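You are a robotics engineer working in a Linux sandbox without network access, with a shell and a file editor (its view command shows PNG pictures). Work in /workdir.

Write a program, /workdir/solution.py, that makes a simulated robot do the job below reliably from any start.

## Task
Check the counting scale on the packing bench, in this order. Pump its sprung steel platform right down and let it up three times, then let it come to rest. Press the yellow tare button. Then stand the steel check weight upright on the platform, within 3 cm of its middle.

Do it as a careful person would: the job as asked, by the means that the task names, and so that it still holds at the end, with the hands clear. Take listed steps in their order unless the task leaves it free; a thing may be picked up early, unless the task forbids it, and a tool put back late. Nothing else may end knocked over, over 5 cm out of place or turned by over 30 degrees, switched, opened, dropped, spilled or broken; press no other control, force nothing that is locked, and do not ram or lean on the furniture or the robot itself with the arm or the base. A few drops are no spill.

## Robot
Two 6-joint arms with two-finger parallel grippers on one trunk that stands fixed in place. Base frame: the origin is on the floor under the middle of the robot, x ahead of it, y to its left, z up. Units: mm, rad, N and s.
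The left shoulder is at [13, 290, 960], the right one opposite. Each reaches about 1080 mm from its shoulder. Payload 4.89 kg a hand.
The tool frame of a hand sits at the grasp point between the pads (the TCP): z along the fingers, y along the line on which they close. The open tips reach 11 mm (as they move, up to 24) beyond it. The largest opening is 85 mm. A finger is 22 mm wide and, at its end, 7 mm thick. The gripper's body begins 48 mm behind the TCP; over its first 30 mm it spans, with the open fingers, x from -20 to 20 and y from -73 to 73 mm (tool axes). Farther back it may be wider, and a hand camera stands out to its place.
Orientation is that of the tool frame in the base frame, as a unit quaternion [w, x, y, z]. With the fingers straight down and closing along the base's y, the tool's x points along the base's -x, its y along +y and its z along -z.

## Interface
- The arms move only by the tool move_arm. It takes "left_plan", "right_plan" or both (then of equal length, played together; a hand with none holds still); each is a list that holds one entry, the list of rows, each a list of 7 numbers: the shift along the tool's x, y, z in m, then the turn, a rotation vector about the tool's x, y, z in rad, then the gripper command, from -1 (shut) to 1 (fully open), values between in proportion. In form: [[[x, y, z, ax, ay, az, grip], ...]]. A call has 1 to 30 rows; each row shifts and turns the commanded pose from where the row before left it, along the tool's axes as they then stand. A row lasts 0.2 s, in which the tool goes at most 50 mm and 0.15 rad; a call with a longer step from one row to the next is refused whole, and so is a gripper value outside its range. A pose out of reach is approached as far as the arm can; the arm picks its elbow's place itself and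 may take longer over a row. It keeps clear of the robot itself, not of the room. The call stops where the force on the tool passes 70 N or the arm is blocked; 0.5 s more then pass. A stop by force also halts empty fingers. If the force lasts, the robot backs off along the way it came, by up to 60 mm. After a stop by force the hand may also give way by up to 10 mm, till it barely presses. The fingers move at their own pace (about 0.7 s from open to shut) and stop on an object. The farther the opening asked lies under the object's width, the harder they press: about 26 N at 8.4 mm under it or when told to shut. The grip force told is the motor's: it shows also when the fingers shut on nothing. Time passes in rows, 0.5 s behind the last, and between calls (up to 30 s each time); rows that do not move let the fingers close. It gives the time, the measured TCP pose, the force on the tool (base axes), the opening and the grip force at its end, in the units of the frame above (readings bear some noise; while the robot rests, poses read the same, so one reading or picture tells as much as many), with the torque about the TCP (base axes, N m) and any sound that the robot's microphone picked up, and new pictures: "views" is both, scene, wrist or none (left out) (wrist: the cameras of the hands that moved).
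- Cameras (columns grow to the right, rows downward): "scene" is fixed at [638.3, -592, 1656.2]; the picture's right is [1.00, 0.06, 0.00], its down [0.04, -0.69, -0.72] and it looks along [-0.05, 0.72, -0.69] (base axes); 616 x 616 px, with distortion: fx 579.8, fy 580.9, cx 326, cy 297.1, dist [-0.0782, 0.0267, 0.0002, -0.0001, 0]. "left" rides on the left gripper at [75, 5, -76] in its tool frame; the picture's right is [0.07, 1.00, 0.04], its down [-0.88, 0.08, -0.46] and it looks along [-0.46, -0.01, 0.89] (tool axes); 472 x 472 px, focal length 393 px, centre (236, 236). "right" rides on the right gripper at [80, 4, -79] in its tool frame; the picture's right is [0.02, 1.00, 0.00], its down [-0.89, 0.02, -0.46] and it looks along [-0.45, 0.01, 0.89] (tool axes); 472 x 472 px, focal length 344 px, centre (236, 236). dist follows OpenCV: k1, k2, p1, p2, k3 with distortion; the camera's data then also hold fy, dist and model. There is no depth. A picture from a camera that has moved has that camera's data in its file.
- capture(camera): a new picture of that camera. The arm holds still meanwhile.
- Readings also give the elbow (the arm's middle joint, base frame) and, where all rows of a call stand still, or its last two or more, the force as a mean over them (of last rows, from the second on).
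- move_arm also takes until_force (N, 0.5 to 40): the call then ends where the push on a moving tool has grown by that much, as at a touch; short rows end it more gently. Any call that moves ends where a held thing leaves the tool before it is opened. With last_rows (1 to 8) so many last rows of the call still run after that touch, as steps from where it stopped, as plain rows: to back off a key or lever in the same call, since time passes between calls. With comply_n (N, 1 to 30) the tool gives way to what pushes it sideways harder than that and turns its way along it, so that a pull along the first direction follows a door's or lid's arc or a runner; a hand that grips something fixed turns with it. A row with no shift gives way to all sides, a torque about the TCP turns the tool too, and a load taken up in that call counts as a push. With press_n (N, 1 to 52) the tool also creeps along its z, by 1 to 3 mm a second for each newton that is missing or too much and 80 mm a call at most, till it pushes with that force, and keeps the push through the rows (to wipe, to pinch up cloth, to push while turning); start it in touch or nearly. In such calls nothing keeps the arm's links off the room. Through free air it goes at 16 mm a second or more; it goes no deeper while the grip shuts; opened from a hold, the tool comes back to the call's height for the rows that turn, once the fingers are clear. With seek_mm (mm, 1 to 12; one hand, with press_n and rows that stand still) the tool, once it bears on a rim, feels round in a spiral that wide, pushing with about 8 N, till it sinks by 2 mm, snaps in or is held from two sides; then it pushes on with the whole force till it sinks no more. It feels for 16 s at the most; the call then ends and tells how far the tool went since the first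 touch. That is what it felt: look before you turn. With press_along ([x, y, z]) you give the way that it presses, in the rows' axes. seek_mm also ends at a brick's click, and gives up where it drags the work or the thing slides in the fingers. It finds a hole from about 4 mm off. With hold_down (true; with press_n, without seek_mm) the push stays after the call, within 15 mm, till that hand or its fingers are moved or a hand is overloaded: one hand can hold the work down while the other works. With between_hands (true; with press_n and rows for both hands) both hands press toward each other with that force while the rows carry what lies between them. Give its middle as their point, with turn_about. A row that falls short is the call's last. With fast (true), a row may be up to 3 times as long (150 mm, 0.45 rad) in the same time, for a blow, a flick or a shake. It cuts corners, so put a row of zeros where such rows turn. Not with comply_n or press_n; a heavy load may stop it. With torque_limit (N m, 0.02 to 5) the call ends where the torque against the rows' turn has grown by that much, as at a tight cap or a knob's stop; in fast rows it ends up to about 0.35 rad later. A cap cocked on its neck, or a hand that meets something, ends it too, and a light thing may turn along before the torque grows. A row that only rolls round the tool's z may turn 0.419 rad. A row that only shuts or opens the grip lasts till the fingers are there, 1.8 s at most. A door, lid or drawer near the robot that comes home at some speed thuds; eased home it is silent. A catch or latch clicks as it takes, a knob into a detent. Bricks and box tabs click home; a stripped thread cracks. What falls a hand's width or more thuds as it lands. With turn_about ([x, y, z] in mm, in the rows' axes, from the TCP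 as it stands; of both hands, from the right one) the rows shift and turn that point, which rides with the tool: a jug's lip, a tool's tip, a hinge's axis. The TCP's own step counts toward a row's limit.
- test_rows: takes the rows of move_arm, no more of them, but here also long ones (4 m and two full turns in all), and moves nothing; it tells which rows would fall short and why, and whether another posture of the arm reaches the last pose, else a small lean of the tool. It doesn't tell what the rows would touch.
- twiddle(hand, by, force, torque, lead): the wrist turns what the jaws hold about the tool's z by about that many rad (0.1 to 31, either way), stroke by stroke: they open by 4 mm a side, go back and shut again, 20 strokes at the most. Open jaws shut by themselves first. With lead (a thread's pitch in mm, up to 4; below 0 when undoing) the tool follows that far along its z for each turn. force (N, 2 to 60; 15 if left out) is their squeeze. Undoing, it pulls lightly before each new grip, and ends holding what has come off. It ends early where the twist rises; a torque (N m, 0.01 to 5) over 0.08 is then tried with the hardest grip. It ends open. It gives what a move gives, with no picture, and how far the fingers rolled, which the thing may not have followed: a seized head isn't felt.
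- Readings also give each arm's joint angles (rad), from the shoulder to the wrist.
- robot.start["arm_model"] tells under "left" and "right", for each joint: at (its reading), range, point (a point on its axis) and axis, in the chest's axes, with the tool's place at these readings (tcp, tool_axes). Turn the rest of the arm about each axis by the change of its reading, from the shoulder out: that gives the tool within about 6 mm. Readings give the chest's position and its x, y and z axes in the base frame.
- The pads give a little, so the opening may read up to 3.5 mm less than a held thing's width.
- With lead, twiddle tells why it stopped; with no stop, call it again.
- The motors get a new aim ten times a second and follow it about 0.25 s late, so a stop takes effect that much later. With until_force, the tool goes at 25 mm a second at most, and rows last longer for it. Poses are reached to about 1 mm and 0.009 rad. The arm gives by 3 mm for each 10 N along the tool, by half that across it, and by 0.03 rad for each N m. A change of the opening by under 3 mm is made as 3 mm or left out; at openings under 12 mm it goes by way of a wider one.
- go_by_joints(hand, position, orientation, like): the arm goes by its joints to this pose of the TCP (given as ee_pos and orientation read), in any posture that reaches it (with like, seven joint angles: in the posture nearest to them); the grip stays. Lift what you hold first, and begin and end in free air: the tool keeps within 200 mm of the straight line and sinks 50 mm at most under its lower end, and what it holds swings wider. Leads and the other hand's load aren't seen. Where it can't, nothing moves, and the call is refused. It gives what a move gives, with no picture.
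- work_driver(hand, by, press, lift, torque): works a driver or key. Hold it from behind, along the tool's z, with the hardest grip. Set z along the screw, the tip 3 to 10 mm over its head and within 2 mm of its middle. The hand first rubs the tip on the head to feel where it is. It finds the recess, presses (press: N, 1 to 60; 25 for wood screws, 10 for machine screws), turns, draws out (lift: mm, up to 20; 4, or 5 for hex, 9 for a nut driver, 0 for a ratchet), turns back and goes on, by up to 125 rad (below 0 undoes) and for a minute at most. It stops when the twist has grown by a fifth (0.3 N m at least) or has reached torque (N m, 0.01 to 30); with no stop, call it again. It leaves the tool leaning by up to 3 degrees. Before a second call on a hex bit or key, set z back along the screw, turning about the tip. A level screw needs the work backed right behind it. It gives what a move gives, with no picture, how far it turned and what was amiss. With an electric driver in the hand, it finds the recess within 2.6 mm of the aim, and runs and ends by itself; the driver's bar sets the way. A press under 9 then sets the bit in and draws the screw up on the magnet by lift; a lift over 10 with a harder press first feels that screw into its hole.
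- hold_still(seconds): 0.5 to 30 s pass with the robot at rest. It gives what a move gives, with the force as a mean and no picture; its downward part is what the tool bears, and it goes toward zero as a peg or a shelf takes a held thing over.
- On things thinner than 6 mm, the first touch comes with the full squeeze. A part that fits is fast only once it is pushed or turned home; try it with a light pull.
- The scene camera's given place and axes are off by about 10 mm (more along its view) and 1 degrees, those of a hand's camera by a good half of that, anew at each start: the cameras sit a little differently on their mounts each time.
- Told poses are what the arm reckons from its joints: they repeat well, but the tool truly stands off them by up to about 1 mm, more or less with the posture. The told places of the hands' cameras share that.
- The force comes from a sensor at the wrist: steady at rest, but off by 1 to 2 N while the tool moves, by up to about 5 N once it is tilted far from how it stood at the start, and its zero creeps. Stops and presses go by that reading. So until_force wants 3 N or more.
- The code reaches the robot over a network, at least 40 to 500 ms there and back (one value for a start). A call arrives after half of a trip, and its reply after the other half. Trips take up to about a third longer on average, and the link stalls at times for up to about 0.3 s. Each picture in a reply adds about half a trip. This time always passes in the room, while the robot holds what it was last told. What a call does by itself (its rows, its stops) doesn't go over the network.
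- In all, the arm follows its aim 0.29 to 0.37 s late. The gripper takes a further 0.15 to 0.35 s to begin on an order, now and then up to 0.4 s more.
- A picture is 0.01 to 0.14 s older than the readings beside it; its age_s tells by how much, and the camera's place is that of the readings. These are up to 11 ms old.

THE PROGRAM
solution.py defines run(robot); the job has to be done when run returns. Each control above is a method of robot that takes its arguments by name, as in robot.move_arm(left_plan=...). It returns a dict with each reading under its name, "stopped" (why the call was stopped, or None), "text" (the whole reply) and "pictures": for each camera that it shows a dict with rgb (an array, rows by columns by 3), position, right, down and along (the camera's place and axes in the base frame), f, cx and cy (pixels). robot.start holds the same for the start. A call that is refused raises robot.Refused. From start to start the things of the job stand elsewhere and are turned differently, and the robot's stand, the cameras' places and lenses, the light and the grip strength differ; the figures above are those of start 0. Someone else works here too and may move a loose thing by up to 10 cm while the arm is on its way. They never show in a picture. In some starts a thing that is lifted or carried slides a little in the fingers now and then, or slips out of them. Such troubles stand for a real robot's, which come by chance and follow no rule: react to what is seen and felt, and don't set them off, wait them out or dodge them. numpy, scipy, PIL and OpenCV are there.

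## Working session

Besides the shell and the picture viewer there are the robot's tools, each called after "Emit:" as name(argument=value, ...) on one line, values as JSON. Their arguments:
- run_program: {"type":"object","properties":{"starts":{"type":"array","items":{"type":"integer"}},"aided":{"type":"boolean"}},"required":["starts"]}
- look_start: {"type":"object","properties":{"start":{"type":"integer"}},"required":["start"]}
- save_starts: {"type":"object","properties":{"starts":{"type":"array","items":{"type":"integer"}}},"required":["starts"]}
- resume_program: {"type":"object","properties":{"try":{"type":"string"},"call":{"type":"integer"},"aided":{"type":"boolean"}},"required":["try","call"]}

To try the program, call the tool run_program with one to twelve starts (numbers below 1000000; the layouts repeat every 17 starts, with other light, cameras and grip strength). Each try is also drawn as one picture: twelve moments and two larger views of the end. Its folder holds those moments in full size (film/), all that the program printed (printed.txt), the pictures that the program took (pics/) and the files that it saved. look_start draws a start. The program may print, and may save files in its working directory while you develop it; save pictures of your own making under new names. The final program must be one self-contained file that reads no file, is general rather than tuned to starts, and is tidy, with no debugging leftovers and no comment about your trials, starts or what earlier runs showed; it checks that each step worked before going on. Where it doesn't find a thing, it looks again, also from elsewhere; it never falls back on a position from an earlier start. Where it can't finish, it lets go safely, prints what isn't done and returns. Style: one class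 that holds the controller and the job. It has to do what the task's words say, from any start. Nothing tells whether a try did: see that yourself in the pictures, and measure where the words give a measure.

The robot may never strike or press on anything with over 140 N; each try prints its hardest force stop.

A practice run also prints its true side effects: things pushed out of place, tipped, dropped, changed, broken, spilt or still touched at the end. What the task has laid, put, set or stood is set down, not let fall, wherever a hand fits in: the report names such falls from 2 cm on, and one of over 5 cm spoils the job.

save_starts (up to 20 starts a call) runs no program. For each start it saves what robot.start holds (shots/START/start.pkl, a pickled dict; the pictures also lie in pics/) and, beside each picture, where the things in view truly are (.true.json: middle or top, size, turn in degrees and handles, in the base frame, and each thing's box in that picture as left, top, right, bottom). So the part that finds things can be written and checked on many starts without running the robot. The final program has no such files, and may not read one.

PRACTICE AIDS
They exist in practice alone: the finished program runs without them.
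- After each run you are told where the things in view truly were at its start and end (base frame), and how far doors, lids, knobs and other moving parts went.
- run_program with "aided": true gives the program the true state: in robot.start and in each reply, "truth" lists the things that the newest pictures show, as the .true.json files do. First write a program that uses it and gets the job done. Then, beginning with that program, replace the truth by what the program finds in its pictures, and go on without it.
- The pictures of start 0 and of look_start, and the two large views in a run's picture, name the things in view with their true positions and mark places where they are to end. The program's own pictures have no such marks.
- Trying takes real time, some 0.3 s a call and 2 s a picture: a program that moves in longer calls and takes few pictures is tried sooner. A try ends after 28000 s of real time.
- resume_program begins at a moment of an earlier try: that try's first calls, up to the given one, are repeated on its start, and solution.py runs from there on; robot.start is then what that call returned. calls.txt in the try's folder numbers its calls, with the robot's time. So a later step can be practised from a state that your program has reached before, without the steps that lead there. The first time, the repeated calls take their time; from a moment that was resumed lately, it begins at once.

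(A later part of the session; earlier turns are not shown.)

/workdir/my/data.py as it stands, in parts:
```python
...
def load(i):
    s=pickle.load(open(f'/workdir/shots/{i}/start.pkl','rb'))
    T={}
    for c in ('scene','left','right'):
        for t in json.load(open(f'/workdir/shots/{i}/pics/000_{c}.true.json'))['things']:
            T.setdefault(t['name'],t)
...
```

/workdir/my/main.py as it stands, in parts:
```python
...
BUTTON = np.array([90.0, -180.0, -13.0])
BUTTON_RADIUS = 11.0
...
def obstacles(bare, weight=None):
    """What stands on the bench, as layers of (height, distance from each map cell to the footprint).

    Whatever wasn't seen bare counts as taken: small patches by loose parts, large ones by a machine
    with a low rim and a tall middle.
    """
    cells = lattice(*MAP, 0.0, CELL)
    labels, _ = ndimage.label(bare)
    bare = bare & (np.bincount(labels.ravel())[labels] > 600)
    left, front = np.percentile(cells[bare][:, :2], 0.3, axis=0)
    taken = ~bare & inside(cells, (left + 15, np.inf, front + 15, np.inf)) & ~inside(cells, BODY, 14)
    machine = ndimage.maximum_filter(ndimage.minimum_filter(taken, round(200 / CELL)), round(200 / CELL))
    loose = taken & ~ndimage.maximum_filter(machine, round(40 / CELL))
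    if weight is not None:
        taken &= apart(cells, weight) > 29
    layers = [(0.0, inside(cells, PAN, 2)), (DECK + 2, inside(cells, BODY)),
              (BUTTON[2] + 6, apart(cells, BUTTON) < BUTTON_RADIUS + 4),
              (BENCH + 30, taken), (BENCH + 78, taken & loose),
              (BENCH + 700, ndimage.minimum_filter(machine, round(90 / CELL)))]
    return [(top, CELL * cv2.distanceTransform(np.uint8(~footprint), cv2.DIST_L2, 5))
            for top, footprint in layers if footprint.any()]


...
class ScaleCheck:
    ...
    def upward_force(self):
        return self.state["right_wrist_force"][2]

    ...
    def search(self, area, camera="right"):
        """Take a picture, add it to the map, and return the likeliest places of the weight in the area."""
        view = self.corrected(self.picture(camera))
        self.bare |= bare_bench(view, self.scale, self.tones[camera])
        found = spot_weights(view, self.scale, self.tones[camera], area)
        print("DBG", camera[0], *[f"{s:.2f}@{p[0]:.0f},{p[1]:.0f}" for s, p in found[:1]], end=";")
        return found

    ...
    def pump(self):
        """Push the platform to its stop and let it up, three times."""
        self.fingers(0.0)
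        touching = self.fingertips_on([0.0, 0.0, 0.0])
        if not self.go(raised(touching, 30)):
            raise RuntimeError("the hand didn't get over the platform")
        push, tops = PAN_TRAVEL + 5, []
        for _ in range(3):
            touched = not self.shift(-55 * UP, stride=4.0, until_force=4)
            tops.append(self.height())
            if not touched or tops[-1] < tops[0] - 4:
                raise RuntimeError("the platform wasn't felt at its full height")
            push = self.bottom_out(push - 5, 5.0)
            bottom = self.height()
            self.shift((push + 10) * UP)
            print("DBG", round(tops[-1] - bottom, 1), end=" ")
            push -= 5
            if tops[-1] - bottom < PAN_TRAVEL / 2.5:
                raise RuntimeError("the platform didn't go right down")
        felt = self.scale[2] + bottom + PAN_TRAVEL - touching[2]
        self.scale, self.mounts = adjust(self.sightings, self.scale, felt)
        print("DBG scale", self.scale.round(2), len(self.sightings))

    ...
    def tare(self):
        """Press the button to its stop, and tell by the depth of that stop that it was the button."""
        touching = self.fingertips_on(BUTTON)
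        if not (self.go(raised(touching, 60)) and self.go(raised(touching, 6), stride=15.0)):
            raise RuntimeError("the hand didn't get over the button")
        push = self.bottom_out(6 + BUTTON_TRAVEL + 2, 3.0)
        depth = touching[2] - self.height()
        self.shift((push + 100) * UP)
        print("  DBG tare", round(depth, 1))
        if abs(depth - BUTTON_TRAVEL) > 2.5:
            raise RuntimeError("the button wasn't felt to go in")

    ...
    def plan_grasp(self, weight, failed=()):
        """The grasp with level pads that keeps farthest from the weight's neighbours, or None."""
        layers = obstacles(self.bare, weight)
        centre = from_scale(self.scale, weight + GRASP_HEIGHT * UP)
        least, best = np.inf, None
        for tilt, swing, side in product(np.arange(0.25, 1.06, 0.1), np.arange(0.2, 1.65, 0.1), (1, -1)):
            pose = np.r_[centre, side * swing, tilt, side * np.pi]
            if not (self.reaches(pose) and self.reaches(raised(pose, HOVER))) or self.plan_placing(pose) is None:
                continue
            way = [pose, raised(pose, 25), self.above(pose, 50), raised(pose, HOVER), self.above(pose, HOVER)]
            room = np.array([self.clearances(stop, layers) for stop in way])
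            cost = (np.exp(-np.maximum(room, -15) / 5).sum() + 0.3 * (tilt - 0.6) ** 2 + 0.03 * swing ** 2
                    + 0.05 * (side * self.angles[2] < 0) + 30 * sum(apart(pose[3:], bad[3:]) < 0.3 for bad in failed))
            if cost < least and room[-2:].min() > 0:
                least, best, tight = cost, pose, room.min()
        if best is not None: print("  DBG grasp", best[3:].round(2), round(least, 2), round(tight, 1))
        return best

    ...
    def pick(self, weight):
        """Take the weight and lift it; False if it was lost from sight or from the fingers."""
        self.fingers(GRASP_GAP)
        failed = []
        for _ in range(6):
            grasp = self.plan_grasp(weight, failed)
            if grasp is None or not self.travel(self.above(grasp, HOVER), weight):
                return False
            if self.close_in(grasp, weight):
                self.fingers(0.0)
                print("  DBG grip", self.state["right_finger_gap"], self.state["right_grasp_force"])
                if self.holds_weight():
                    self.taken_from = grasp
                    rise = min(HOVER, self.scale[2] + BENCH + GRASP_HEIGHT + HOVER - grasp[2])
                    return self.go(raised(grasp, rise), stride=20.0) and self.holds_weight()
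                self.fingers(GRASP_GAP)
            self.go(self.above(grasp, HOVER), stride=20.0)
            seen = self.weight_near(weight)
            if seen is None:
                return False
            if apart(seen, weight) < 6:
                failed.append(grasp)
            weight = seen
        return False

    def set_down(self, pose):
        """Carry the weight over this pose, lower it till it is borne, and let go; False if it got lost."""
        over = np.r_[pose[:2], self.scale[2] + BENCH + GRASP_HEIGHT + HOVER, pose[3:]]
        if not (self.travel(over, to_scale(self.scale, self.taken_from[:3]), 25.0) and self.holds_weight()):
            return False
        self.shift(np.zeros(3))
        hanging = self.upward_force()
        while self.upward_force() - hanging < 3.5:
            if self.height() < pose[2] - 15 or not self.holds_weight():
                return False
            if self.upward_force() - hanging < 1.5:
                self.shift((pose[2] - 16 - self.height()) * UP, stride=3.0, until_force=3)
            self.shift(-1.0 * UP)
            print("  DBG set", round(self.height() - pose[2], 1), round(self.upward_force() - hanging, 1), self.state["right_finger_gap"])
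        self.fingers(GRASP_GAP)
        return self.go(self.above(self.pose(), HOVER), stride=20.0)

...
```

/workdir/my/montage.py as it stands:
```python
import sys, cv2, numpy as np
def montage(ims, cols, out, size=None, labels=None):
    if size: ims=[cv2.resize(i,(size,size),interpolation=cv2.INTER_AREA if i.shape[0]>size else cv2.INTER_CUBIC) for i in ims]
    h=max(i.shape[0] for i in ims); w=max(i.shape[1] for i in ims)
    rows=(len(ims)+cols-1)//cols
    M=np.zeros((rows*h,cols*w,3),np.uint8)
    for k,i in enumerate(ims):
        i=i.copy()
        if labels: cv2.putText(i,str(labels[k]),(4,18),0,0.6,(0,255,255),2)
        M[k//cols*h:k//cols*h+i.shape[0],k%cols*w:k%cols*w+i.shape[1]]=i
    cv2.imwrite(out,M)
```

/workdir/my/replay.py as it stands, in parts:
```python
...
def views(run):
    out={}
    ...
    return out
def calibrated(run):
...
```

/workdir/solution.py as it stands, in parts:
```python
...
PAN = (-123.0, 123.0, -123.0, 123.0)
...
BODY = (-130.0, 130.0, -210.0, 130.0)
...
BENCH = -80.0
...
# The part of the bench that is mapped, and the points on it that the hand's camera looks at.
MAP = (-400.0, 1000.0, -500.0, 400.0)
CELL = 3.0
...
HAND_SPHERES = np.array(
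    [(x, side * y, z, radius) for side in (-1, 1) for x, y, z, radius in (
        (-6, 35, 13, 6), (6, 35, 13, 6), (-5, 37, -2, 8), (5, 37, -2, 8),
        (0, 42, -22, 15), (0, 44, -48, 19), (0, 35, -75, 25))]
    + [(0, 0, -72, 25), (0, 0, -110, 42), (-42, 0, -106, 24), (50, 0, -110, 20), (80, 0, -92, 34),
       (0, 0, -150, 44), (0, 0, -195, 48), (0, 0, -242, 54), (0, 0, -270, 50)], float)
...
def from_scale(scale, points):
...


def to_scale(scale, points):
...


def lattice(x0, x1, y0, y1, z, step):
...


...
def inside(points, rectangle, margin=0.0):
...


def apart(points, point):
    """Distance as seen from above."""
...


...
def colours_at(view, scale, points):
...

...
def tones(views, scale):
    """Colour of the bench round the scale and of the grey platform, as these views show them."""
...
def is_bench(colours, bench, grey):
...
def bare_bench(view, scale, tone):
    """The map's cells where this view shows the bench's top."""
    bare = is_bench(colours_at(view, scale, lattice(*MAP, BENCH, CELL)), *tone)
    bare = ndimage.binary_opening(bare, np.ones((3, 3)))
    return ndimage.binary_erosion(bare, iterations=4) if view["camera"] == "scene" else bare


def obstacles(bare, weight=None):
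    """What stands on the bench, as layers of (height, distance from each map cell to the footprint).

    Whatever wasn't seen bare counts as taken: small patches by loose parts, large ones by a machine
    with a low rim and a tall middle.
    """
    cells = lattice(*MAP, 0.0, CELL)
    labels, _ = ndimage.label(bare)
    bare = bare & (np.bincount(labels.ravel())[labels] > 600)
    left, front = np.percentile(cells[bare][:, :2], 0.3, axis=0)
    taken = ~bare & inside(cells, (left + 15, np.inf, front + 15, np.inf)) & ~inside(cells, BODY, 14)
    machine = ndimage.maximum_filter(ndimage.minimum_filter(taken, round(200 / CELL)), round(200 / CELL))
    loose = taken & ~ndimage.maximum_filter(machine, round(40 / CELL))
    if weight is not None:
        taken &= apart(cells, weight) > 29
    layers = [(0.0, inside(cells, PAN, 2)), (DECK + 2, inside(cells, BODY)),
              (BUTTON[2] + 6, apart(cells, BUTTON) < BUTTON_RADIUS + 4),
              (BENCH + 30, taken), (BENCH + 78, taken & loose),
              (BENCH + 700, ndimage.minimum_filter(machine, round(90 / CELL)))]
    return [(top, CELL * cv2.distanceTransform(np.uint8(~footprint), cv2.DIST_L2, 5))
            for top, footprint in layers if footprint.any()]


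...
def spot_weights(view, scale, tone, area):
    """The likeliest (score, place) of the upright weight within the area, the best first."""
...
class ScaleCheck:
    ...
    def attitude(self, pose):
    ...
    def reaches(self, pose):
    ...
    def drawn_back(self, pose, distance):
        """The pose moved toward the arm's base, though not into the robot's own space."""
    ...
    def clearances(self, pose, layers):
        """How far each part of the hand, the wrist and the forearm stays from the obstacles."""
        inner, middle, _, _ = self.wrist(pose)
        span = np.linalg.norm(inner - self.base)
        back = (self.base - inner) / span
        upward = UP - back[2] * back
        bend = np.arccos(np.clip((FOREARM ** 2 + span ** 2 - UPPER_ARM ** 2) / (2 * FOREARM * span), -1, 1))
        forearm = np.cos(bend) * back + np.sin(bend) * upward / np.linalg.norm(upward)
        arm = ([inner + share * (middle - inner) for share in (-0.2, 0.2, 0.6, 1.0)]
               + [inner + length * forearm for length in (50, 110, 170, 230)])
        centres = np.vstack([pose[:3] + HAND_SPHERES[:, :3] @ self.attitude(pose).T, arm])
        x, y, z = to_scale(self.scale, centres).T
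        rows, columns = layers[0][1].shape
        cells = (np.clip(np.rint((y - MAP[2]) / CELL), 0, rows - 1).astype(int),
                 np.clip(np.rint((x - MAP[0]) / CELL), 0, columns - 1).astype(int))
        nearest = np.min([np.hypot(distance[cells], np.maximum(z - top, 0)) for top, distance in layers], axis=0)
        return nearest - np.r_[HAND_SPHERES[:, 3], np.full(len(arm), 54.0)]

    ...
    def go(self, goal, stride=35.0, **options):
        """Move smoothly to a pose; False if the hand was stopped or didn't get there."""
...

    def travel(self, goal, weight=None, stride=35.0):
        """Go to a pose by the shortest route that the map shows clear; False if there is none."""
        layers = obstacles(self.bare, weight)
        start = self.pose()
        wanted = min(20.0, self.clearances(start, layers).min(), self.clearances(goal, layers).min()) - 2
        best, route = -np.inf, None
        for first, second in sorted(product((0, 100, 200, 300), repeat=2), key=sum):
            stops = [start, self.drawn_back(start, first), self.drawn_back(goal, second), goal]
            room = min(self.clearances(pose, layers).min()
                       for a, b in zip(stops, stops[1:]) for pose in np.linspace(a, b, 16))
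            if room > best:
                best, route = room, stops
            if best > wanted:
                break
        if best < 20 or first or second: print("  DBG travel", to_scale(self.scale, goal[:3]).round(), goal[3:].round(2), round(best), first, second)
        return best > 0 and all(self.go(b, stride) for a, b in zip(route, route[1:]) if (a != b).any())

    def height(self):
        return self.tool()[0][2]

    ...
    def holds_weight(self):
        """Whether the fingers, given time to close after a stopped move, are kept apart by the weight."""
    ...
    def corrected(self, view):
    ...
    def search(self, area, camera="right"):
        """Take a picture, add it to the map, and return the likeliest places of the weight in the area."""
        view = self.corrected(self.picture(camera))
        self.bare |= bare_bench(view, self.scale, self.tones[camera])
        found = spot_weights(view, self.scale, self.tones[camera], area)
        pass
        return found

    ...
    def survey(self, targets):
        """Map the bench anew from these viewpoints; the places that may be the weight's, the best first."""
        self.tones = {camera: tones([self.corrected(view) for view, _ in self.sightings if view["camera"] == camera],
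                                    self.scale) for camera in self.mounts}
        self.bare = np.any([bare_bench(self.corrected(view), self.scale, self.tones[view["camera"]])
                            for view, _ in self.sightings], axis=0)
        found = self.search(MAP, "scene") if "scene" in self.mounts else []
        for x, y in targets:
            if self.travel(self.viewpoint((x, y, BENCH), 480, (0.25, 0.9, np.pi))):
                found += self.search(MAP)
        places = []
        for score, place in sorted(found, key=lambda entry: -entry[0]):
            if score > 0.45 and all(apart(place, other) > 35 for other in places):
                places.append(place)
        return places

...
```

Emit:
run_program(starts=[28,29,30,31,32,33], aided=true)

```text
start 28: the program ran to its end; ended at 146 s after 75 calls; force stops 0; side effects: check weight tipped; finished was pushed out of place; finished was pushed out of place; check weight was dropped, not set down; picture: runs/011_start28/film.png
truly, at the start (base frame, mm): counting scale platform middle [724.0, 193.0, 964.0], slid to 0.0 (shut -2.0, open 14.0); counting scale tare button middle [660.0, 2.0, 950.0], slid to -0.0 (shut 0.0, open 5.0); five hundred gram check weight middle [794.0, -239.0, 915.0], turned -49.0 degrees; counting scale pan top [724.0, 193.0, 968.0], turned -45.0 degrees
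truly, at the end (base frame, mm): counting scale platform middle [724.0, 193.0, 964.0], slid to 0.0 (shut -2.0, open 14.0); counting scale tare button middle [660.0, 2.0, 950.0], slid to -0.0 (shut 0.0, open 5.0); five hundred gram check weight middle [875.0, -160.0, 909.0], turned 161.0 degrees; counting scale pan top [724.0, 193.0, 968.0], turned -45.0 degrees; finished sensor middle [674.0, -193.0, 925.0], turned -12.0 degrees; finished sensor middle [907.0, 32.0, 925.0], turned -113.0 degrees; finished sensor middle [908.0, 116.0, 925.0], turned -40.0 degrees; pens drawer middle [691.0, 61.0, 760.0], slid to 0.0 (shut 0.0, open 408.0)
truly, parts that move: counting scale platform slides from -2 (shut) to 14 (open) mm: 0 at the start, 0 to 14 on the way, 0 at the end; counting scale tare button slides from 0 (shut) to 5 (open) mm: -0 at the start, -0 to 5 on the way, -0 at the end; pens drawer slides from 0 (shut) to 408 (open) mm: 0 at the start, 0 to 0 on the way, 0 at the end; blisters drawer slides from 0 (shut) to 408 (open) mm: 0 at the start, 0 to 0 on the way, 0 at the end; blister sealer ram slides from 0 (shut) to 55 (open) mm: 0 at the start, 0 to 0 on the way, 0 at the end
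  DBG grasp [0.3  0.55 3.14] 0.09 24.6
  DBG grasp [0.2  0.55 3.14] 0.0 63.4

DROP at [ 252. -179.   44.] (array([ 357., -141.,  -59.]), 90, 161.0)
Done: the platform is pumped, the scale is tared and the weight stands on it.

start 29: the program ran to its end; ended at 160 s after 75 calls; force stops 0; side effects: check weight was dropped, not set down; five hundred gram check weight was let fall 11 cm into its place; picture: runs/011_start29/film.png
truly, at the start (base frame, mm): counting scale platform middle [781.0, 110.0, 948.0], slid to 0.0 (shut -2.0, open 14.0); counting scale tare button middle [696.0, -73.0, 934.0], slid to -0.0 (shut 0.0, open 5.0); five hundred gram check weight middle [853.0, -413.0, 899.0], turned 161.0 degrees; counting scale pan top [781.0, 110.0, 952.0], turned -51.0 degrees; finished sensor middle [777.0, -274.0, 909.0], turned -8.0 degrees
truly, at the end (base frame, mm): counting scale platform middle [781.0, 110.0, 948.0], slid to 0.0 (shut -2.0, open 14.0); counting scale tare button middle [696.0, -73.0, 934.0], slid to -0.0 (shut 0.0, open 5.0); five hundred gram check weight middle [835.0, -285.0, 899.0], turned 178.0 degrees; counting scale pan top [781.0, 110.0, 952.0], turned -51.0 degrees; finished sensor middle [767.0, -266.0, 909.0], turned 6.0 degrees; finished sensor middle [924.0, -194.0, 909.0], turned -32.0 degrees; blister sealer ram middle [1068.0, -378.0, 1085.0], slid to 0.0 (shut 0.0, open 55.0); finished sensor middle [1052.0, -121.0, 909.0], turned 6.0 degrees; pens drawer middle [734.0, -17.0, 744.0], slid to 0.0 (shut 0.0, open 408.0)
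truly, parts that move: counting scale platform slides from -2 (shut) to 14 (open) mm: 0 at the start, 0 to 14 on the way, 0 at the end; counting scale tare button slides from 0 (shut) to 5 (open) mm: -0 at the start, -0 to 5 on the way, -0 at the end; pens drawer slides from 0 (shut) to 408 (open) mm: 0 at the start, 0 to 0 on the way, 0 at the end; blisters drawer slides from 0 (shut) to 408 (open) mm: 0 at the start, 0 to 0 on the way, 0 at the end; blister sealer ram slides from 0 (shut) to 55 (open) mm: 0 at the start, 0 to 0 on the way, 0 at the end; blister sealer lever turns from 0 (shut) to 80 (open) degrees: -0 at the start, -0 to -0 on the way, -0 at the end
  DBG grasp [0.2  0.55 3.14] 0.0 40.4
  DBG grasp [0.2  0.55 3.14] 0.0 39.8

DROP at [ 372. -219.   51.] (array([ 343., -203.,  -53.]), 0, 178.0)
Done: the platform is pumped, the scale is tared and the weight stands on it.

start 30: the program ran to its end; ended at 169 s after 75 calls; force stops 0; side effects: none; picture: runs/011_start30/film.png
truly, at the start (base frame, mm): counting scale platform middle [752.0, 188.0, 960.0], slid to 0.0 (shut -2.0, open 14.0); counting scale tare button middle [674.0, 2.0, 946.0], slid to -0.0 (shut 0.0, open 5.0); five hundred gram check weight middle [926.0, -400.0, 910.0], turned 160.0 degrees; counting scale pan top [752.0, 188.0, 964.0], turned -49.0 degrees
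truly, at the end (base frame, mm): counting scale platform middle [752.0, 188.0, 960.0], slid to 0.0 (shut -2.0, open 14.0); counting scale tare button middle [674.0, 2.0, 946.0], slid to -0.0 (shut 0.0, open 5.0); five hundred gram check weight middle [926.0, -400.0, 910.0], turned 167.0 degrees; counting scale pan top [752.0, 188.0, 964.0], turned -49.0 degrees; finished sensor middle [832.0, -281.0, 921.0], turned -25.0 degrees; blister sealer ram middle [1056.0, -289.0, 1097.0], slid to 0.0 (shut 0.0, open 55.0); finished sensor middle [901.0, -146.0, 921.0], turned -68.0 degrees; blister pack middle [1130.0, -557.0, 894.0], turned -48.0 degrees; finished sensor middle [1032.0, -73.0, 921.0], turned -40.0 degrees
truly, parts that move: counting scale platform slides from -2 (shut) to 14 (open) mm: 0 at the start, 0 to 14 on the way, 0 at the end; counting scale tare button slides from 0 (shut) to 5 (open) mm: -0 at the start, -0 to 5 on the way, -0 at the end; pens drawer slides from 0 (shut) to 408 (open) mm: 0 at the start, 0 to 0 on the way, 0 at the end; blisters drawer slides from 0 (shut) to 408 (open) mm: 0 at the start, 0 to 0 on the way, 0 at the end; blister sealer ram slides from 0 (shut) to 55 (open) mm: 0 at the start, 0 to 0 on the way, 0 at the end; blister sealer lever turns from 0 (shut) to 80 (open) degrees: -0 at the start, -0 to -0 on the way, -0 at the end
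  DBG grasp [0.3  0.65 3.14] 0.05 25.8
  DBG grasp [0.2  0.55 3.14] 0.0 39.3
  DBG stop 130.5 stopped in row 9 (right hand): the held thing left the tool; the commanded pose is now the measured one

DROP at [ 245. -110.   26.] (array([ 558., -250.,  -53.]), 0, 167.0)
Done: the platform is pumped, the scale is tared and the weight stands on it.

start 31: the program crashed; ended at 105 s after 56 calls; force stops 0; side effects: none; picture: runs/011_start31/film.png
truly, at the start (base frame, mm): counting scale platform middle [661.0, 273.0, 958.0], slid to 0.0 (shut -2.0, open 14.0); counting scale tare button middle [620.0, 76.0, 944.0], slid to -0.0 (shut 0.0, open 5.0); five hundred gram check weight middle [1018.0, -313.0, 908.0], turned 123.0 degrees; counting scale pan top [661.0, 273.0, 962.0], turned -38.0 degrees
truly, at the end (base frame, mm): counting scale platform middle [661.0, 273.0, 958.0], slid to 0.0 (shut -2.0, open 14.0); counting scale tare button middle [620.0, 76.0, 944.0], slid to -0.0 (shut 0.0, open 5.0); five hundred gram check weight middle [989.0, -259.0, 908.0], turned 124.0 degrees; counting scale pan top [661.0, 273.0, 962.0], turned -38.0 degrees; blister sealer ram middle [1051.0, -137.0, 1094.0], slid to 0.0 (shut 0.0, open 55.0); blister pack middle [1118.0, -411.0, 892.0], turned -25.0 degrees; blister sealer heat switch middle [1216.0, -243.0, 932.0], turned to 0.0 degrees (shut 0.0, open 90.0); finished sensor middle [836.0, -159.0, 919.0], turned -77.0 degrees; finished sensor middle [856.0, -3.0, 919.0], turned -30.0 degrees; blister sealer lever middle [1123.0, -142.0, 1393.0], turned to -0.0 degrees (shut 0.0, open 80.0); finished sensor middle [961.0, 108.0, 919.0], turned -68.0 degrees
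truly, parts that move: counting scale platform slides from -2 (shut) to 14 (open) mm: 0 at the start, 0 to 14 on the way, 0 at the end; counting scale tare button slides from 0 (shut) to 5 (open) mm: -0 at the start, -0 to 5 on the way, -0 at the end; pens drawer slides from 0 (shut) to 408 (open) mm: 0 at the start, 0 to 0 on the way, 0 at the end; blisters drawer slides from 0 (shut) to 408 (open) mm: 0 at the start, 0 to 0 on the way, 0 at the end; blister sealer ram slides from 0 (shut) to 55 (open) mm: 0 at the start, 0 to 0 on the way, 0 at the end; blister sealer heat switch turns from 0 (shut) to 90 (open) degrees: 0 at the start, 0 to 0 on the way, 0 at the end; blister sealer lever turns from 0 (shut) to 80 (open) degrees: -0 at the start, -0 to -0 on the way, -0 at the end
  DBG grasp [0.2  0.75 3.14] 0.12 18.6
  DBG grasp [0.2  0.75 3.14] 0.09 22.2
Traceback (most recent call last):
  File "solution.py", line 873, in run
    Exp(robot).run()
    ~~~~~~~~~~~~~~^^
  File "solution.py", line 834, in run
    step()
    ~~~~^^
  File "solution.py", line 851, in place_weight
    g=self.plan_placing(self.taken_from); a=self.pose(); over=np.r_[g[:2],a[2],g[3:]]
  File "solution.py", line 726, in plan_placing
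    for swing in np.linspace(grasp[3], np.copysign(0.25, grasp[3]), 4):
                             ~~~~~^^^
TypeError: 'NoneType' object is not subscriptable

start 32: the program ran to its end; ended at 151 s after 81 calls; force stops 0; side effects: check weight tipped; check weight was dropped, not set down; five hundred gram check weight was let fall 12 cm into its place; picture: runs/011_start32/film.png
truly, at the start (base frame, mm): counting scale platform middle [734.0, 68.0, 963.0], slid to 0.0 (shut -2.0, open 14.0); counting scale tare button middle [649.0, -114.0, 950.0], slid to -0.0 (shut 0.0, open 5.0); five hundred gram check weight middle [924.0, -500.0, 914.0], turned 127.0 degrees; counting scale pan top [734.0, 68.0, 967.0], turned -52.0 degrees
truly, at the end (base frame, mm): counting scale platform middle [734.0, 68.0, 964.0], slid to -0.0 (shut -2.0, open 14.0); counting scale tare button middle [649.0, -114.0, 950.0], slid to -0.0 (shut 0.0, open 5.0); five hundred gram check weight middle [860.0, -76.0, 909.0], turned -15.0 degrees; counting scale pan top [734.0, 68.0, 968.0], turned -52.0 degrees; finished sensor middle [911.0, -182.0, 924.0], turned -64.0 degrees; finished sensor middle [736.0, -228.0, 924.0], turned -89.0 degrees; finished sensor middle [1028.0, -88.0, 924.0], turned -92.0 degrees; pens drawer middle [687.0, -59.0, 760.0], slid to 0.0 (shut 0.0, open 408.0); blister sealer ram middle [1020.0, -420.0, 1100.0], slid to 0.0 (shut 0.0, open 55.0); blisters drawer middle [687.0, -59.0, 644.0], slid to 0.0 (shut 0.0, open 408.0)
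truly, parts that move: counting scale platform slides from -2 (shut) to 14 (open) mm: 0 at the start, 0 to 14 on the way, -0 at the end; counting scale tare button slides from 0 (shut) to 5 (open) mm: -0 at the start, -0 to 5 on the way, -0 at the end; pens drawer slides from 0 (shut) to 408 (open) mm: 0 at the start, 0 to 0 on the way, 0 at the end; blisters drawer slides from 0 (shut) to 408 (open) mm: 0 at the start, 0 to 0 on the way, 0 at the end; blister sealer ram slides from 0 (shut) to 55 (open) mm: 0 at the start, 0 to 0 on the way, 0 at the end; blister sealer lever turns from 0 (shut) to 80 (open) degrees: -0 at the start, -0 to -0 on the way, -0 at the end; blister sealer heat switch turns from 0 (shut) to 90 (open) degrees: 0 at the start, 0 to 0 on the way, 0 at the end
  DBG grasp [0.5  0.45 3.14] 0.14 18.0
  DBG travel [ 562. -205.   62.] [0.5  0.45 3.14] 19 0 0
  DBG grasp [0.8  0.65 3.14] 0.08 21.0
  DBG grasp [0.2  0.65 3.14] 0.0 55.8

DROP at [144. -62.  15.] (array([191.,  12., -59.]), 90, -15.0)
Done: the platform is pumped, the scale is tared and the weight stands on it.

start 33: the program ran to its end; ended at 148 s after 75 calls; force stops 0; side effects: check weight was dropped, not set down; five hundred gram check weight was let fall 9 cm into its place; picture: runs/011_start33/film.png
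truly, at the start (base frame, mm): counting scale platform middle [747.0, 216.0, 965.0], slid to 0.0 (shut -2.0, open 14.0); counting scale tare button middle [694.0, 22.0, 951.0], slid to -0.0 (shut 0.0, open 5.0); five hundred gram check weight middle [959.0, -241.0, 915.0], turned -159.0 degrees; counting scale pan top [747.0, 216.0, 969.0], turned -42.0 degrees
truly, at the end (base frame, mm): counting scale platform middle [747.0, 216.0, 965.0], slid to 0.0 (shut -2.0, open 14.0); counting scale tare button middle [694.0, 22.0, 951.0], slid to -0.0 (shut 0.0, open 5.0); five hundred gram check weight middle [822.0, 6.0, 915.0], turned -128.0 degrees; counting scale pan top [747.0, 216.0, 969.0], turned -42.0 degrees; finished sensor middle [795.0, -167.0, 926.0], turned -33.0 degrees; finished sensor middle [896.0, -88.0, 926.0], turned -1.0 degrees; finished sensor middle [990.0, 39.0, 926.0], turned -20.0 degrees; pens drawer middle [722.0, 83.0, 761.0], slid to 0.0 (shut 0.0, open 408.0); blister sealer ram middle [1111.0, -217.0, 1102.0], slid to 0.0 (shut 0.0, open 55.0); blisters drawer middle [722.0, 83.0, 645.0], slid to 0.0 (shut 0.0, open 408.0)
truly, parts that move: counting scale platform slides from -2 (shut) to 14 (open) mm: 0 at the start, 0 to 14 on the way, 0 at the end; counting scale tare button slides from 0 (shut) to 5 (open) mm: -0 at the start, -0 to 5 on the way, -0 at the end; pens drawer slides from 0 (shut) to 408 (open) mm: 0 at the start, 0 to 0 on the way, 0 at the end; blisters drawer slides from 0 (shut) to 408 (open) mm: 0 at the start, 0 to 0 on the way, 0 at the end; blister sealer ram slides from 0 (shut) to 55 (open) mm: 0 at the start, 0 to 0 on the way, 0 at the end
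  DBG grasp [0.7  0.75 3.14] 0.13 18.0
  DBG grasp [0.7  0.55 3.14] 0.11 20.4

DROP at [228. -97.  30.] (array([ 197., -107.,  -55.]), 0, -128.0)
Done: the platform is pumped, the scale is tared and the weight stands on it.
```

```bash
cd /workdir; cp my/main.py solution.py; python - <<'EOF'
import sys,pickle; sys.path[:0]=['/workdir','/workdir/my']
from montage import montage
ims=[]
for r in (28,32):
    sc,tone,log=pickle.load(open(f'runs/011_start{r}/drop.pkl','rb'))
    L=[v['rgb'][...,::-1] for v,t in log if t]; print(len(L),[t for v,t in log if t][0])
    ims+=([L[0]]+L[-3:])
montage(ims,4,'my/m0.png',size=350)
EOF
```

```text
7 [{'name': 'five hundred gram check weight', 'centre': [875.0, -160.0, 909.0], 'size': [42.0, 42.0, 53.0], 'yaw': 161.0, 'tilt': 90, 'foot_top_z': [881.0, 938.0]}]
7 [{'name': 'five hundred gram check weight', 'centre': [860.0, -76.0, 909.0], 'size': [42.0, 42.0, 53.0], 'yaw': -15.0, 'tilt': 90, 'foot_top_z': [884.0, 934.0]}]
```

View /workdir/my/m0.png

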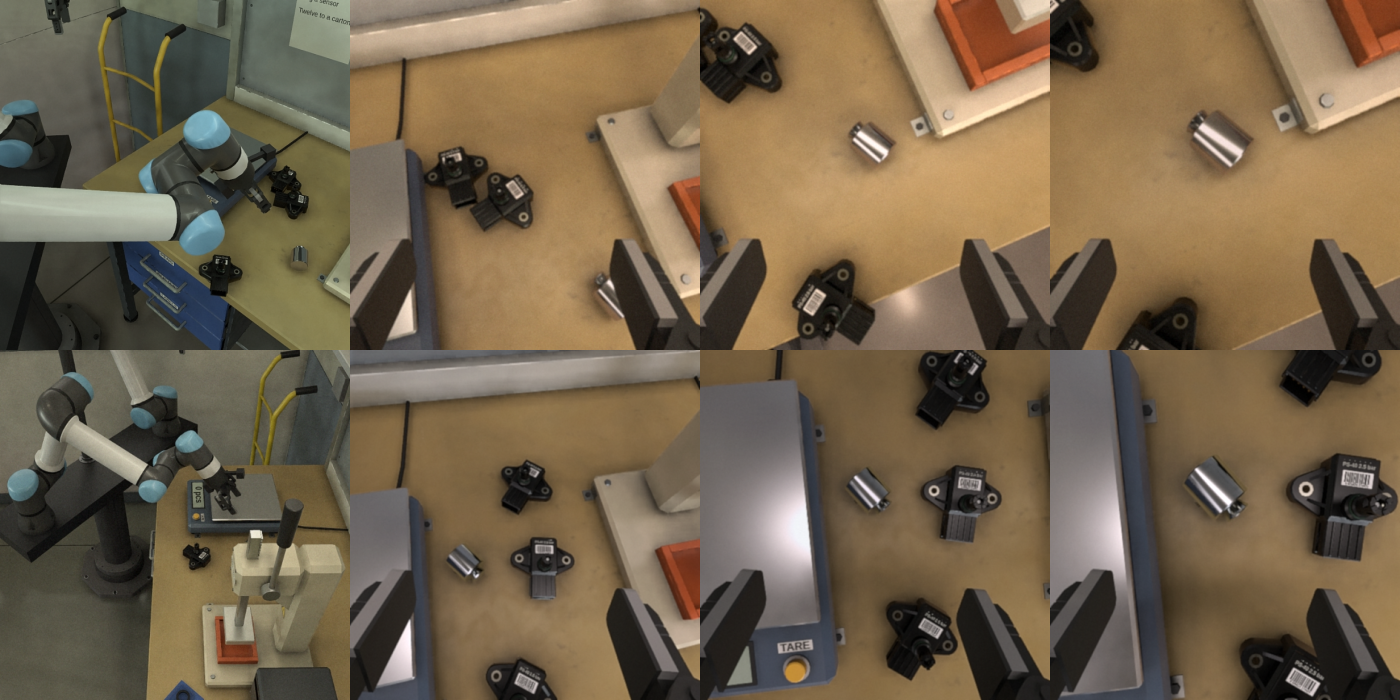

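```bash
cd /workdir; python - <<'EOF'
s=open('solution.py').read()
def rep(a,b,n=1):
    global s
    assert s.count(a)==n,(a,s.count(a)); s=s.replace(a,b)
rep('''def obstacles(bare, weight=None):''','''def map_cells(points):
    """Rows and columns of the map's cells under these points."""
    x0, x1, y0, y1 = MAP
    return tuple(np.rint((np.clip(points[..., axis], low, high) - low) / CELL).astype(int)
                 for axis, low, high in ((1, y0, y1), (0, x0, x1)))


def distance_to(footprint):
    return CELL * cv2.distanceTransform(np.uint8(~footprint), cv2.DIST_L2, 5)


def carrying_ways(bare, start, goal, count=12):
    """Pairs of points to carry a load by, the first keeping it best over open bench and the platform."""
    cells = lattice(*MAP, 0.0, CELL)
    things = ~ndimage.binary_closing(bare, iterations=2) & ~inside(cells, BODY, 14) & (apart(cells, start) > 35)
    rim = inside(cells, BODY) & ~inside(cells, PAN)
    risk = 0.05 + 4 * np.exp(-distance_to(things) / 15) + np.exp(-distance_to(rim) / 15)
    low, high = np.minimum(start, goal) - 150, np.maximum(start, goal) + 150
    points = np.vstack([start, goal, lattice(low[0], high[0], low[1], high[1], start[2], 30).reshape(-1, 3)])
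    legs = np.array([risk[map_cells(np.linspace(point, points, 40))].mean(0) * apart(points, point) for point in points])
    totals = legs[0][:, None] + legs + legs[1] + 3.0 * (legs > 0) + 3.0 * (legs[0] > 0)[:, None] + 3.0 * (legs[1] > 0)
    return [points[list(divmod(index, len(points)))] for index in np.argsort(totals, axis=None)[:count]]


def obstacles(bare, weight=None):''')
rep('''    return [(top, CELL * cv2.distanceTransform(np.uint8(~footprint), cv2.DIST_L2, 5))
            for top, footprint in layers if footprint.any()]''','''    return [(top, distance_to(footprint)) for top, footprint in layers if footprint.any()]''')
rep("MAP = (-400.0, 1000.0, -500.0, 400.0)","MAP = (-400.0, 1001.0, -500.0, 400.0)")
rep('''        centres = np.vstack([pose[:3] + HAND_SPHERES[:, :3] @ self.attitude(pose).T, arm])
        x, y, z = to_scale(self.scale, centres).T
        rows, columns = layers[0][1].shape
        cells = (np.clip(np.rint((y - MAP[2]) / CELL), 0, rows - 1).astype(int),
                 np.clip(np.rint((x - MAP[0]) / CELL), 0, columns - 1).astype(int))
        nearest = np.min([np.hypot(distance[cells], np.maximum(z - top, 0)) for top, distance in layers], axis=0)
''','''        centres = to_scale(self.scale, np.vstack([pose[:3] + HAND_SPHERES[:, :3] @ self.attitude(pose).T, arm]))
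        cells, z = map_cells(centres), centres[:, 2]
        nearest = np.min([np.hypot(distance[cells], np.maximum(z - top, 0)) for top, distance in layers], axis=0)
''')
a=s.index('    def travel('); b=s.index('    def height(')
s=s[:a]+'''    def routes(self, goal):
        """Lists of poses that lead to the goal, the best first."""
        start = self.pose()
        if self.holds_weight():
            ends = to_scale(self.scale, [start[:3], goal[:3]])
            for points in carrying_ways(self.bare, *ends):
                shares = apart(points, ends[0]) / (apart(points, ends[0]) + apart(points, ends[1]) + 1e-6)
                stops = np.c_[from_scale(self.scale, points), start[3:] + shares[:, None] * (goal - start)[3:]]
                if all(self.reaches(stop) for stop in stops):
                    yield [start, *stops, goal]
        for first, second in sorted(product((0, 100, 200, 300), repeat=2), key=sum):
            yield [start, self.drawn_back(start, first), self.drawn_back(goal, second), goal]

    def travel(self, goal, weight=None, stride=35.0):
        """Go to a pose by the first route that the map shows clear; False if there is none."""
        layers = obstacles(self.bare, weight)
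        wanted = min(20.0, *(self.clearances(end, layers).min() for end in (self.pose(), goal))) - 2
        most, route = -np.inf, None
        for stops in self.routes(goal):
            room = min(self.clearances(pose, layers).min()
                       for a, b in zip(stops, stops[1:]) for pose in np.linspace(a, b, 16))
            if room > most:
                most, route = room, stops
            if most > wanted:
                break
        if most < 20 or self.gap == 0: print("  DBG travel", to_scale(self.scale, np.array(route)[:, :3])[:, :2].round().tolist(), goal[3:].round(2), round(most))
        return most > 0 and all(self.go(b, stride) for a, b in zip(route, route[1:]) if not np.allclose(a, b))

'''+s[b:]
open('solution.py','w').write(s)
EOF
cat > my/t_route.py <<'EOF'
from replay import *; import cv2,time; from montage import montage
ims=[]
for run in ('010_start18','010_start19','010_start20','010_start21','010_start23','010_start24','010_start25','009_start26','009_start27'):
    V,pose,tone=calibrated(run); bare=np.any([S.bare_bench(v,pose,tone[v['camera']]) for k,v in list(V.items())[:13] if k!='000_right' ],0)
    s,t=data.load(int(run.split('start')[1])); w=S.to_scale(pose,t['weight']); t0=time.time()
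    W=S.carrying_ways(bare,w,np.array([0,0,w[2]])); dt=time.time()-t0
    im=np.dstack([bare*np.uint8(200)]*3).copy(); P=np.vstack([w,W[0],[0,0,0]]); r,c=S.map_cells(P)
    cv2.polylines(im,[np.c_[c,r].astype(np.int32)],False,(0,0,255),2); ims.append(im[::-1][20:-30,30:-60].copy())
print(dt); montage(ims,3,'m0.png')
EOF
cd my; python t_route.py
```

```text
0.05367612838745117
```

View /workdir/my/m0.png

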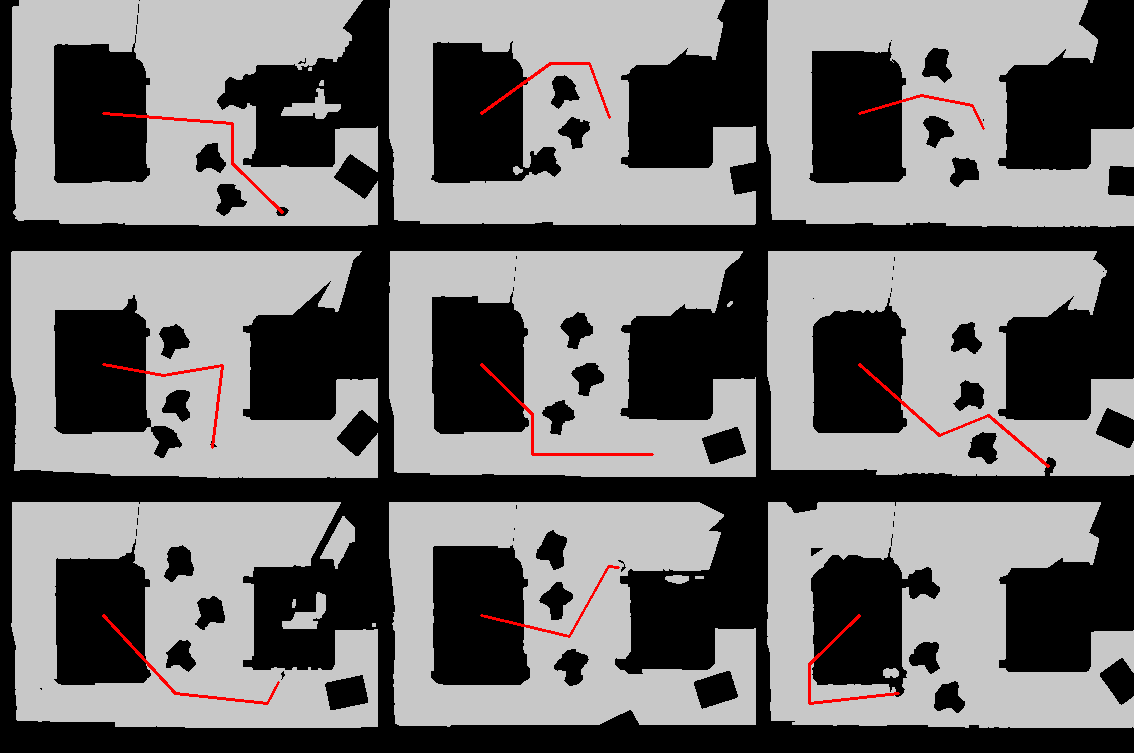

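```bash
cd /workdir; python - <<'EOF'
s=open('solution.py').read()
def rep(a,b,n=1):
    global s
    assert s.count(a)==n,(a,s.count(a)); s=s.replace(a,b)
rep('''    bare = is_bench(colours_at(view, scale, lattice(*MAP, BENCH, CELL)), *tone)
    bare = ndimage.binary_opening(bare, np.ones((3, 3)))
    return ndimage.binary_erosion(bare, iterations=4) if view["camera"] == "scene" else bare
''','''    return ndimage.binary_opening(is_bench(colours_at(view, scale, lattice(*MAP, BENCH, CELL)), *tone), np.ones((3, 3)))
''')
rep('''    labels, _ = ndimage.label(bare)
    bare = bare & (np.bincount(labels.ravel())[labels] > 600)
''','''    labels, _ = ndimage.label(bare)
    bare = bare & (np.bincount(labels.ravel())[labels] > bare.sum() / 20)
''')
rep("risk = 0.05 + 4","risk = 0.1 + 4")
rep('''        self.bare |= bare_bench(view, self.scale, self.tones[camera])
''','''        if camera != "scene":
            self.bare |= bare_bench(view, self.scale, self.tones[camera])
''')
rep('''        self.tones = {camera: tones([self.corrected(view) for view, _ in self.sightings if view["camera"] == camera],
                                    self.scale) for camera in self.mounts}
        self.bare = np.any([bare_bench(self.corrected(view), self.scale, self.tones[view["camera"]])
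                            for view, _ in self.sightings], axis=0)
''','''        views = {camera: [self.corrected(view) for view, _ in self.sightings if view["camera"] == camera]
                 for camera in self.mounts}
        self.tones = {camera: tones(views[camera], self.scale) for camera in views}
        self.bare = np.any([bare_bench(view, self.scale, self.tones["right"]) for view in views["right"]], axis=0)
''')
open('solution.py','w').write(s)
EOF
cat > my/t_route.py <<'EOF'
from replay import *; import cv2,time; from montage import montage
ims=[]
for run in sys.argv[1:]:
    V,pose,tone=calibrated(run); R=[v for k,v in V.items() if k.endswith('right') and k!='000_right']
    bare=np.any([S.bare_bench(v,pose,tone['right']) for v in R[:2]+R[4:9]],0)
    s,t=data.load(int(run.split('start')[1])%17); w=S.spot_weights(R[8],pose,tone['right'],S.MAP)[0][1]
    W=S.carrying_ways(bare,w,np.array([0,0,w[2]]))
    im=np.dstack([bare*np.uint8(200)]*3).copy()
    L=S.obstacles(bare,w)
    for (top,d),col in zip(L[3:],((90,40,0),(0,120,0),(0,0,140))): im[d==0]=col
    P=np.vstack([w,W[0],[0,0,0]]); r,c=S.map_cells(P)
    cv2.polylines(im,[np.c_[c,r].astype(np.int32)],False,(0,0,255),2); ims.append(im[::-1][20:-30,30:-60].copy())
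montage(ims,3,'m0.png')
EOF
cd my; python t_route.py 010_start18 010_start19 010_start20 010_start21 010_start23 010_start24 010_start25 009_start17 009_start27
```

```text
(no output)
```

View /workdir/my/m0.png

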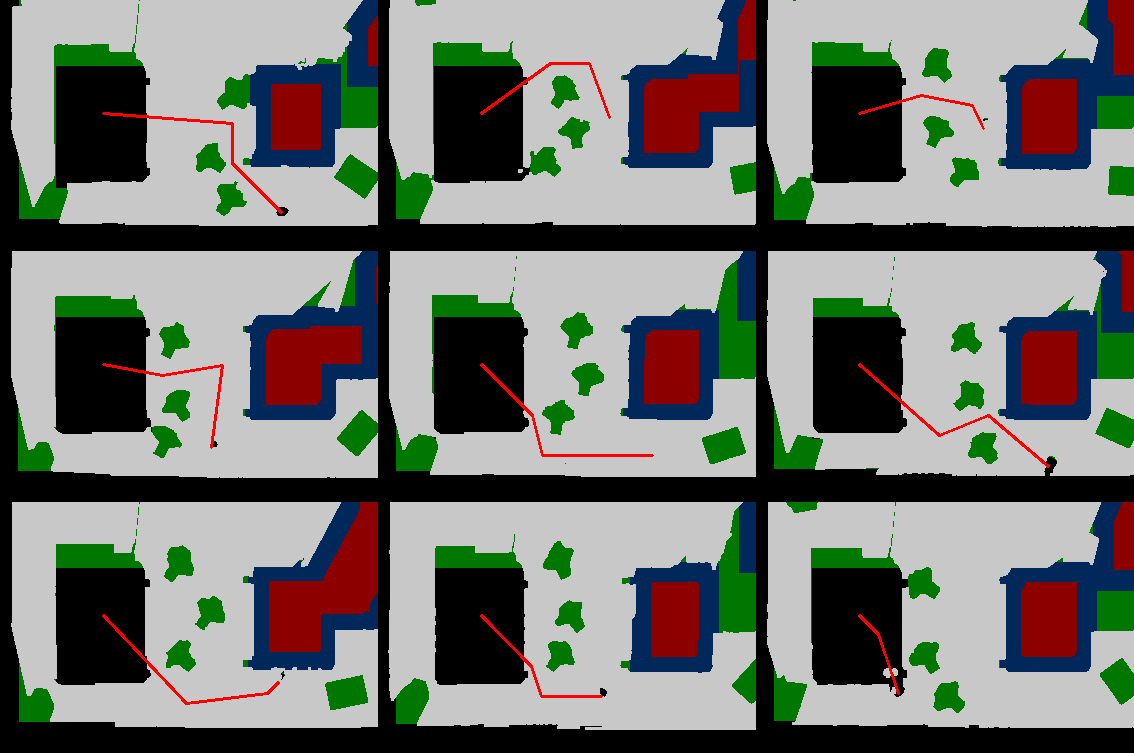

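```bash
cd /workdir; python - <<'EOF'
s=open('solution.py').read()
def rep(a,b,n=1):
    global s
    assert s.count(a)==n,(a,s.count(a)); s=s.replace(a,b)
rep('''    rim = inside(cells, BODY)''','''    things |= apart(cells, BUTTON) < BUTTON_RADIUS
    rim = inside(cells, BODY)''')
rep("round(200 / CELL)), round(200 / CELL))","61), 61)")
rep("ndimage.maximum_filter(machine, round(40 / CELL))","ndimage.maximum_filter(machine, 13)")
rep("ndimage.minimum_filter(machine, round(90 / CELL))","ndimage.minimum_filter(machine, 31)")
rep('''if most < 20 or self.gap == 0: print''','''if most < 15: print''')
rep('''            print("DBG", round(tops[-1] - bottom, 1), end=" ")''','''            if not 12.8 < tops[-1] - bottom < 14.2: print("DBG stroke", round(tops[-1] - bottom, 1))''')
rep('''        print("  DBG tare", round(depth, 1))''','''        if abs(depth - 5) > 0.7: print("  DBG tare", round(depth, 1))''')
rep('''            print("  DBG set", round(self.height() - pose[2], 1), round(self.upward_force() - hanging, 1), self.state["right_finger_gap"])
''','''        print("DBG set", round(self.height() - pose[2], 1), self.state["right_finger_gap"], end=";")
''')
rep('''                print("  DBG grip", self.state["right_finger_gap"], self.state["right_grasp_force"])''','''                print("DBG grip", self.state["right_finger_gap"], self.state["right_grasp_force"], self.state["time"])''')
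rep('''        print("DBG", camera[0], *[f"{s:.2f}@{p[0]:.0f},{p[1]:.0f}" for s, p in found[:1]], end=";")''','''        if area != MAP: print("DBG", *[f"{s:.2f}@{p[0]:.0f},{p[1]:.0f}" for s, p in found[:1]], end=";")''')
rep('''        if best is not None: print("  DBG grasp", best[3:].round(2), round(least, 2), round(tight, 1))''','''        if best is None or tight < 8: print("DBG grasp", best is not None and (*best[3:5].round(2).tolist(), round(tight)), end=";")''')
open('solution.py','w').write(s)
EOF
python -c "import solution"; cp solution.py my/main.py
```

```text
(no output)
```

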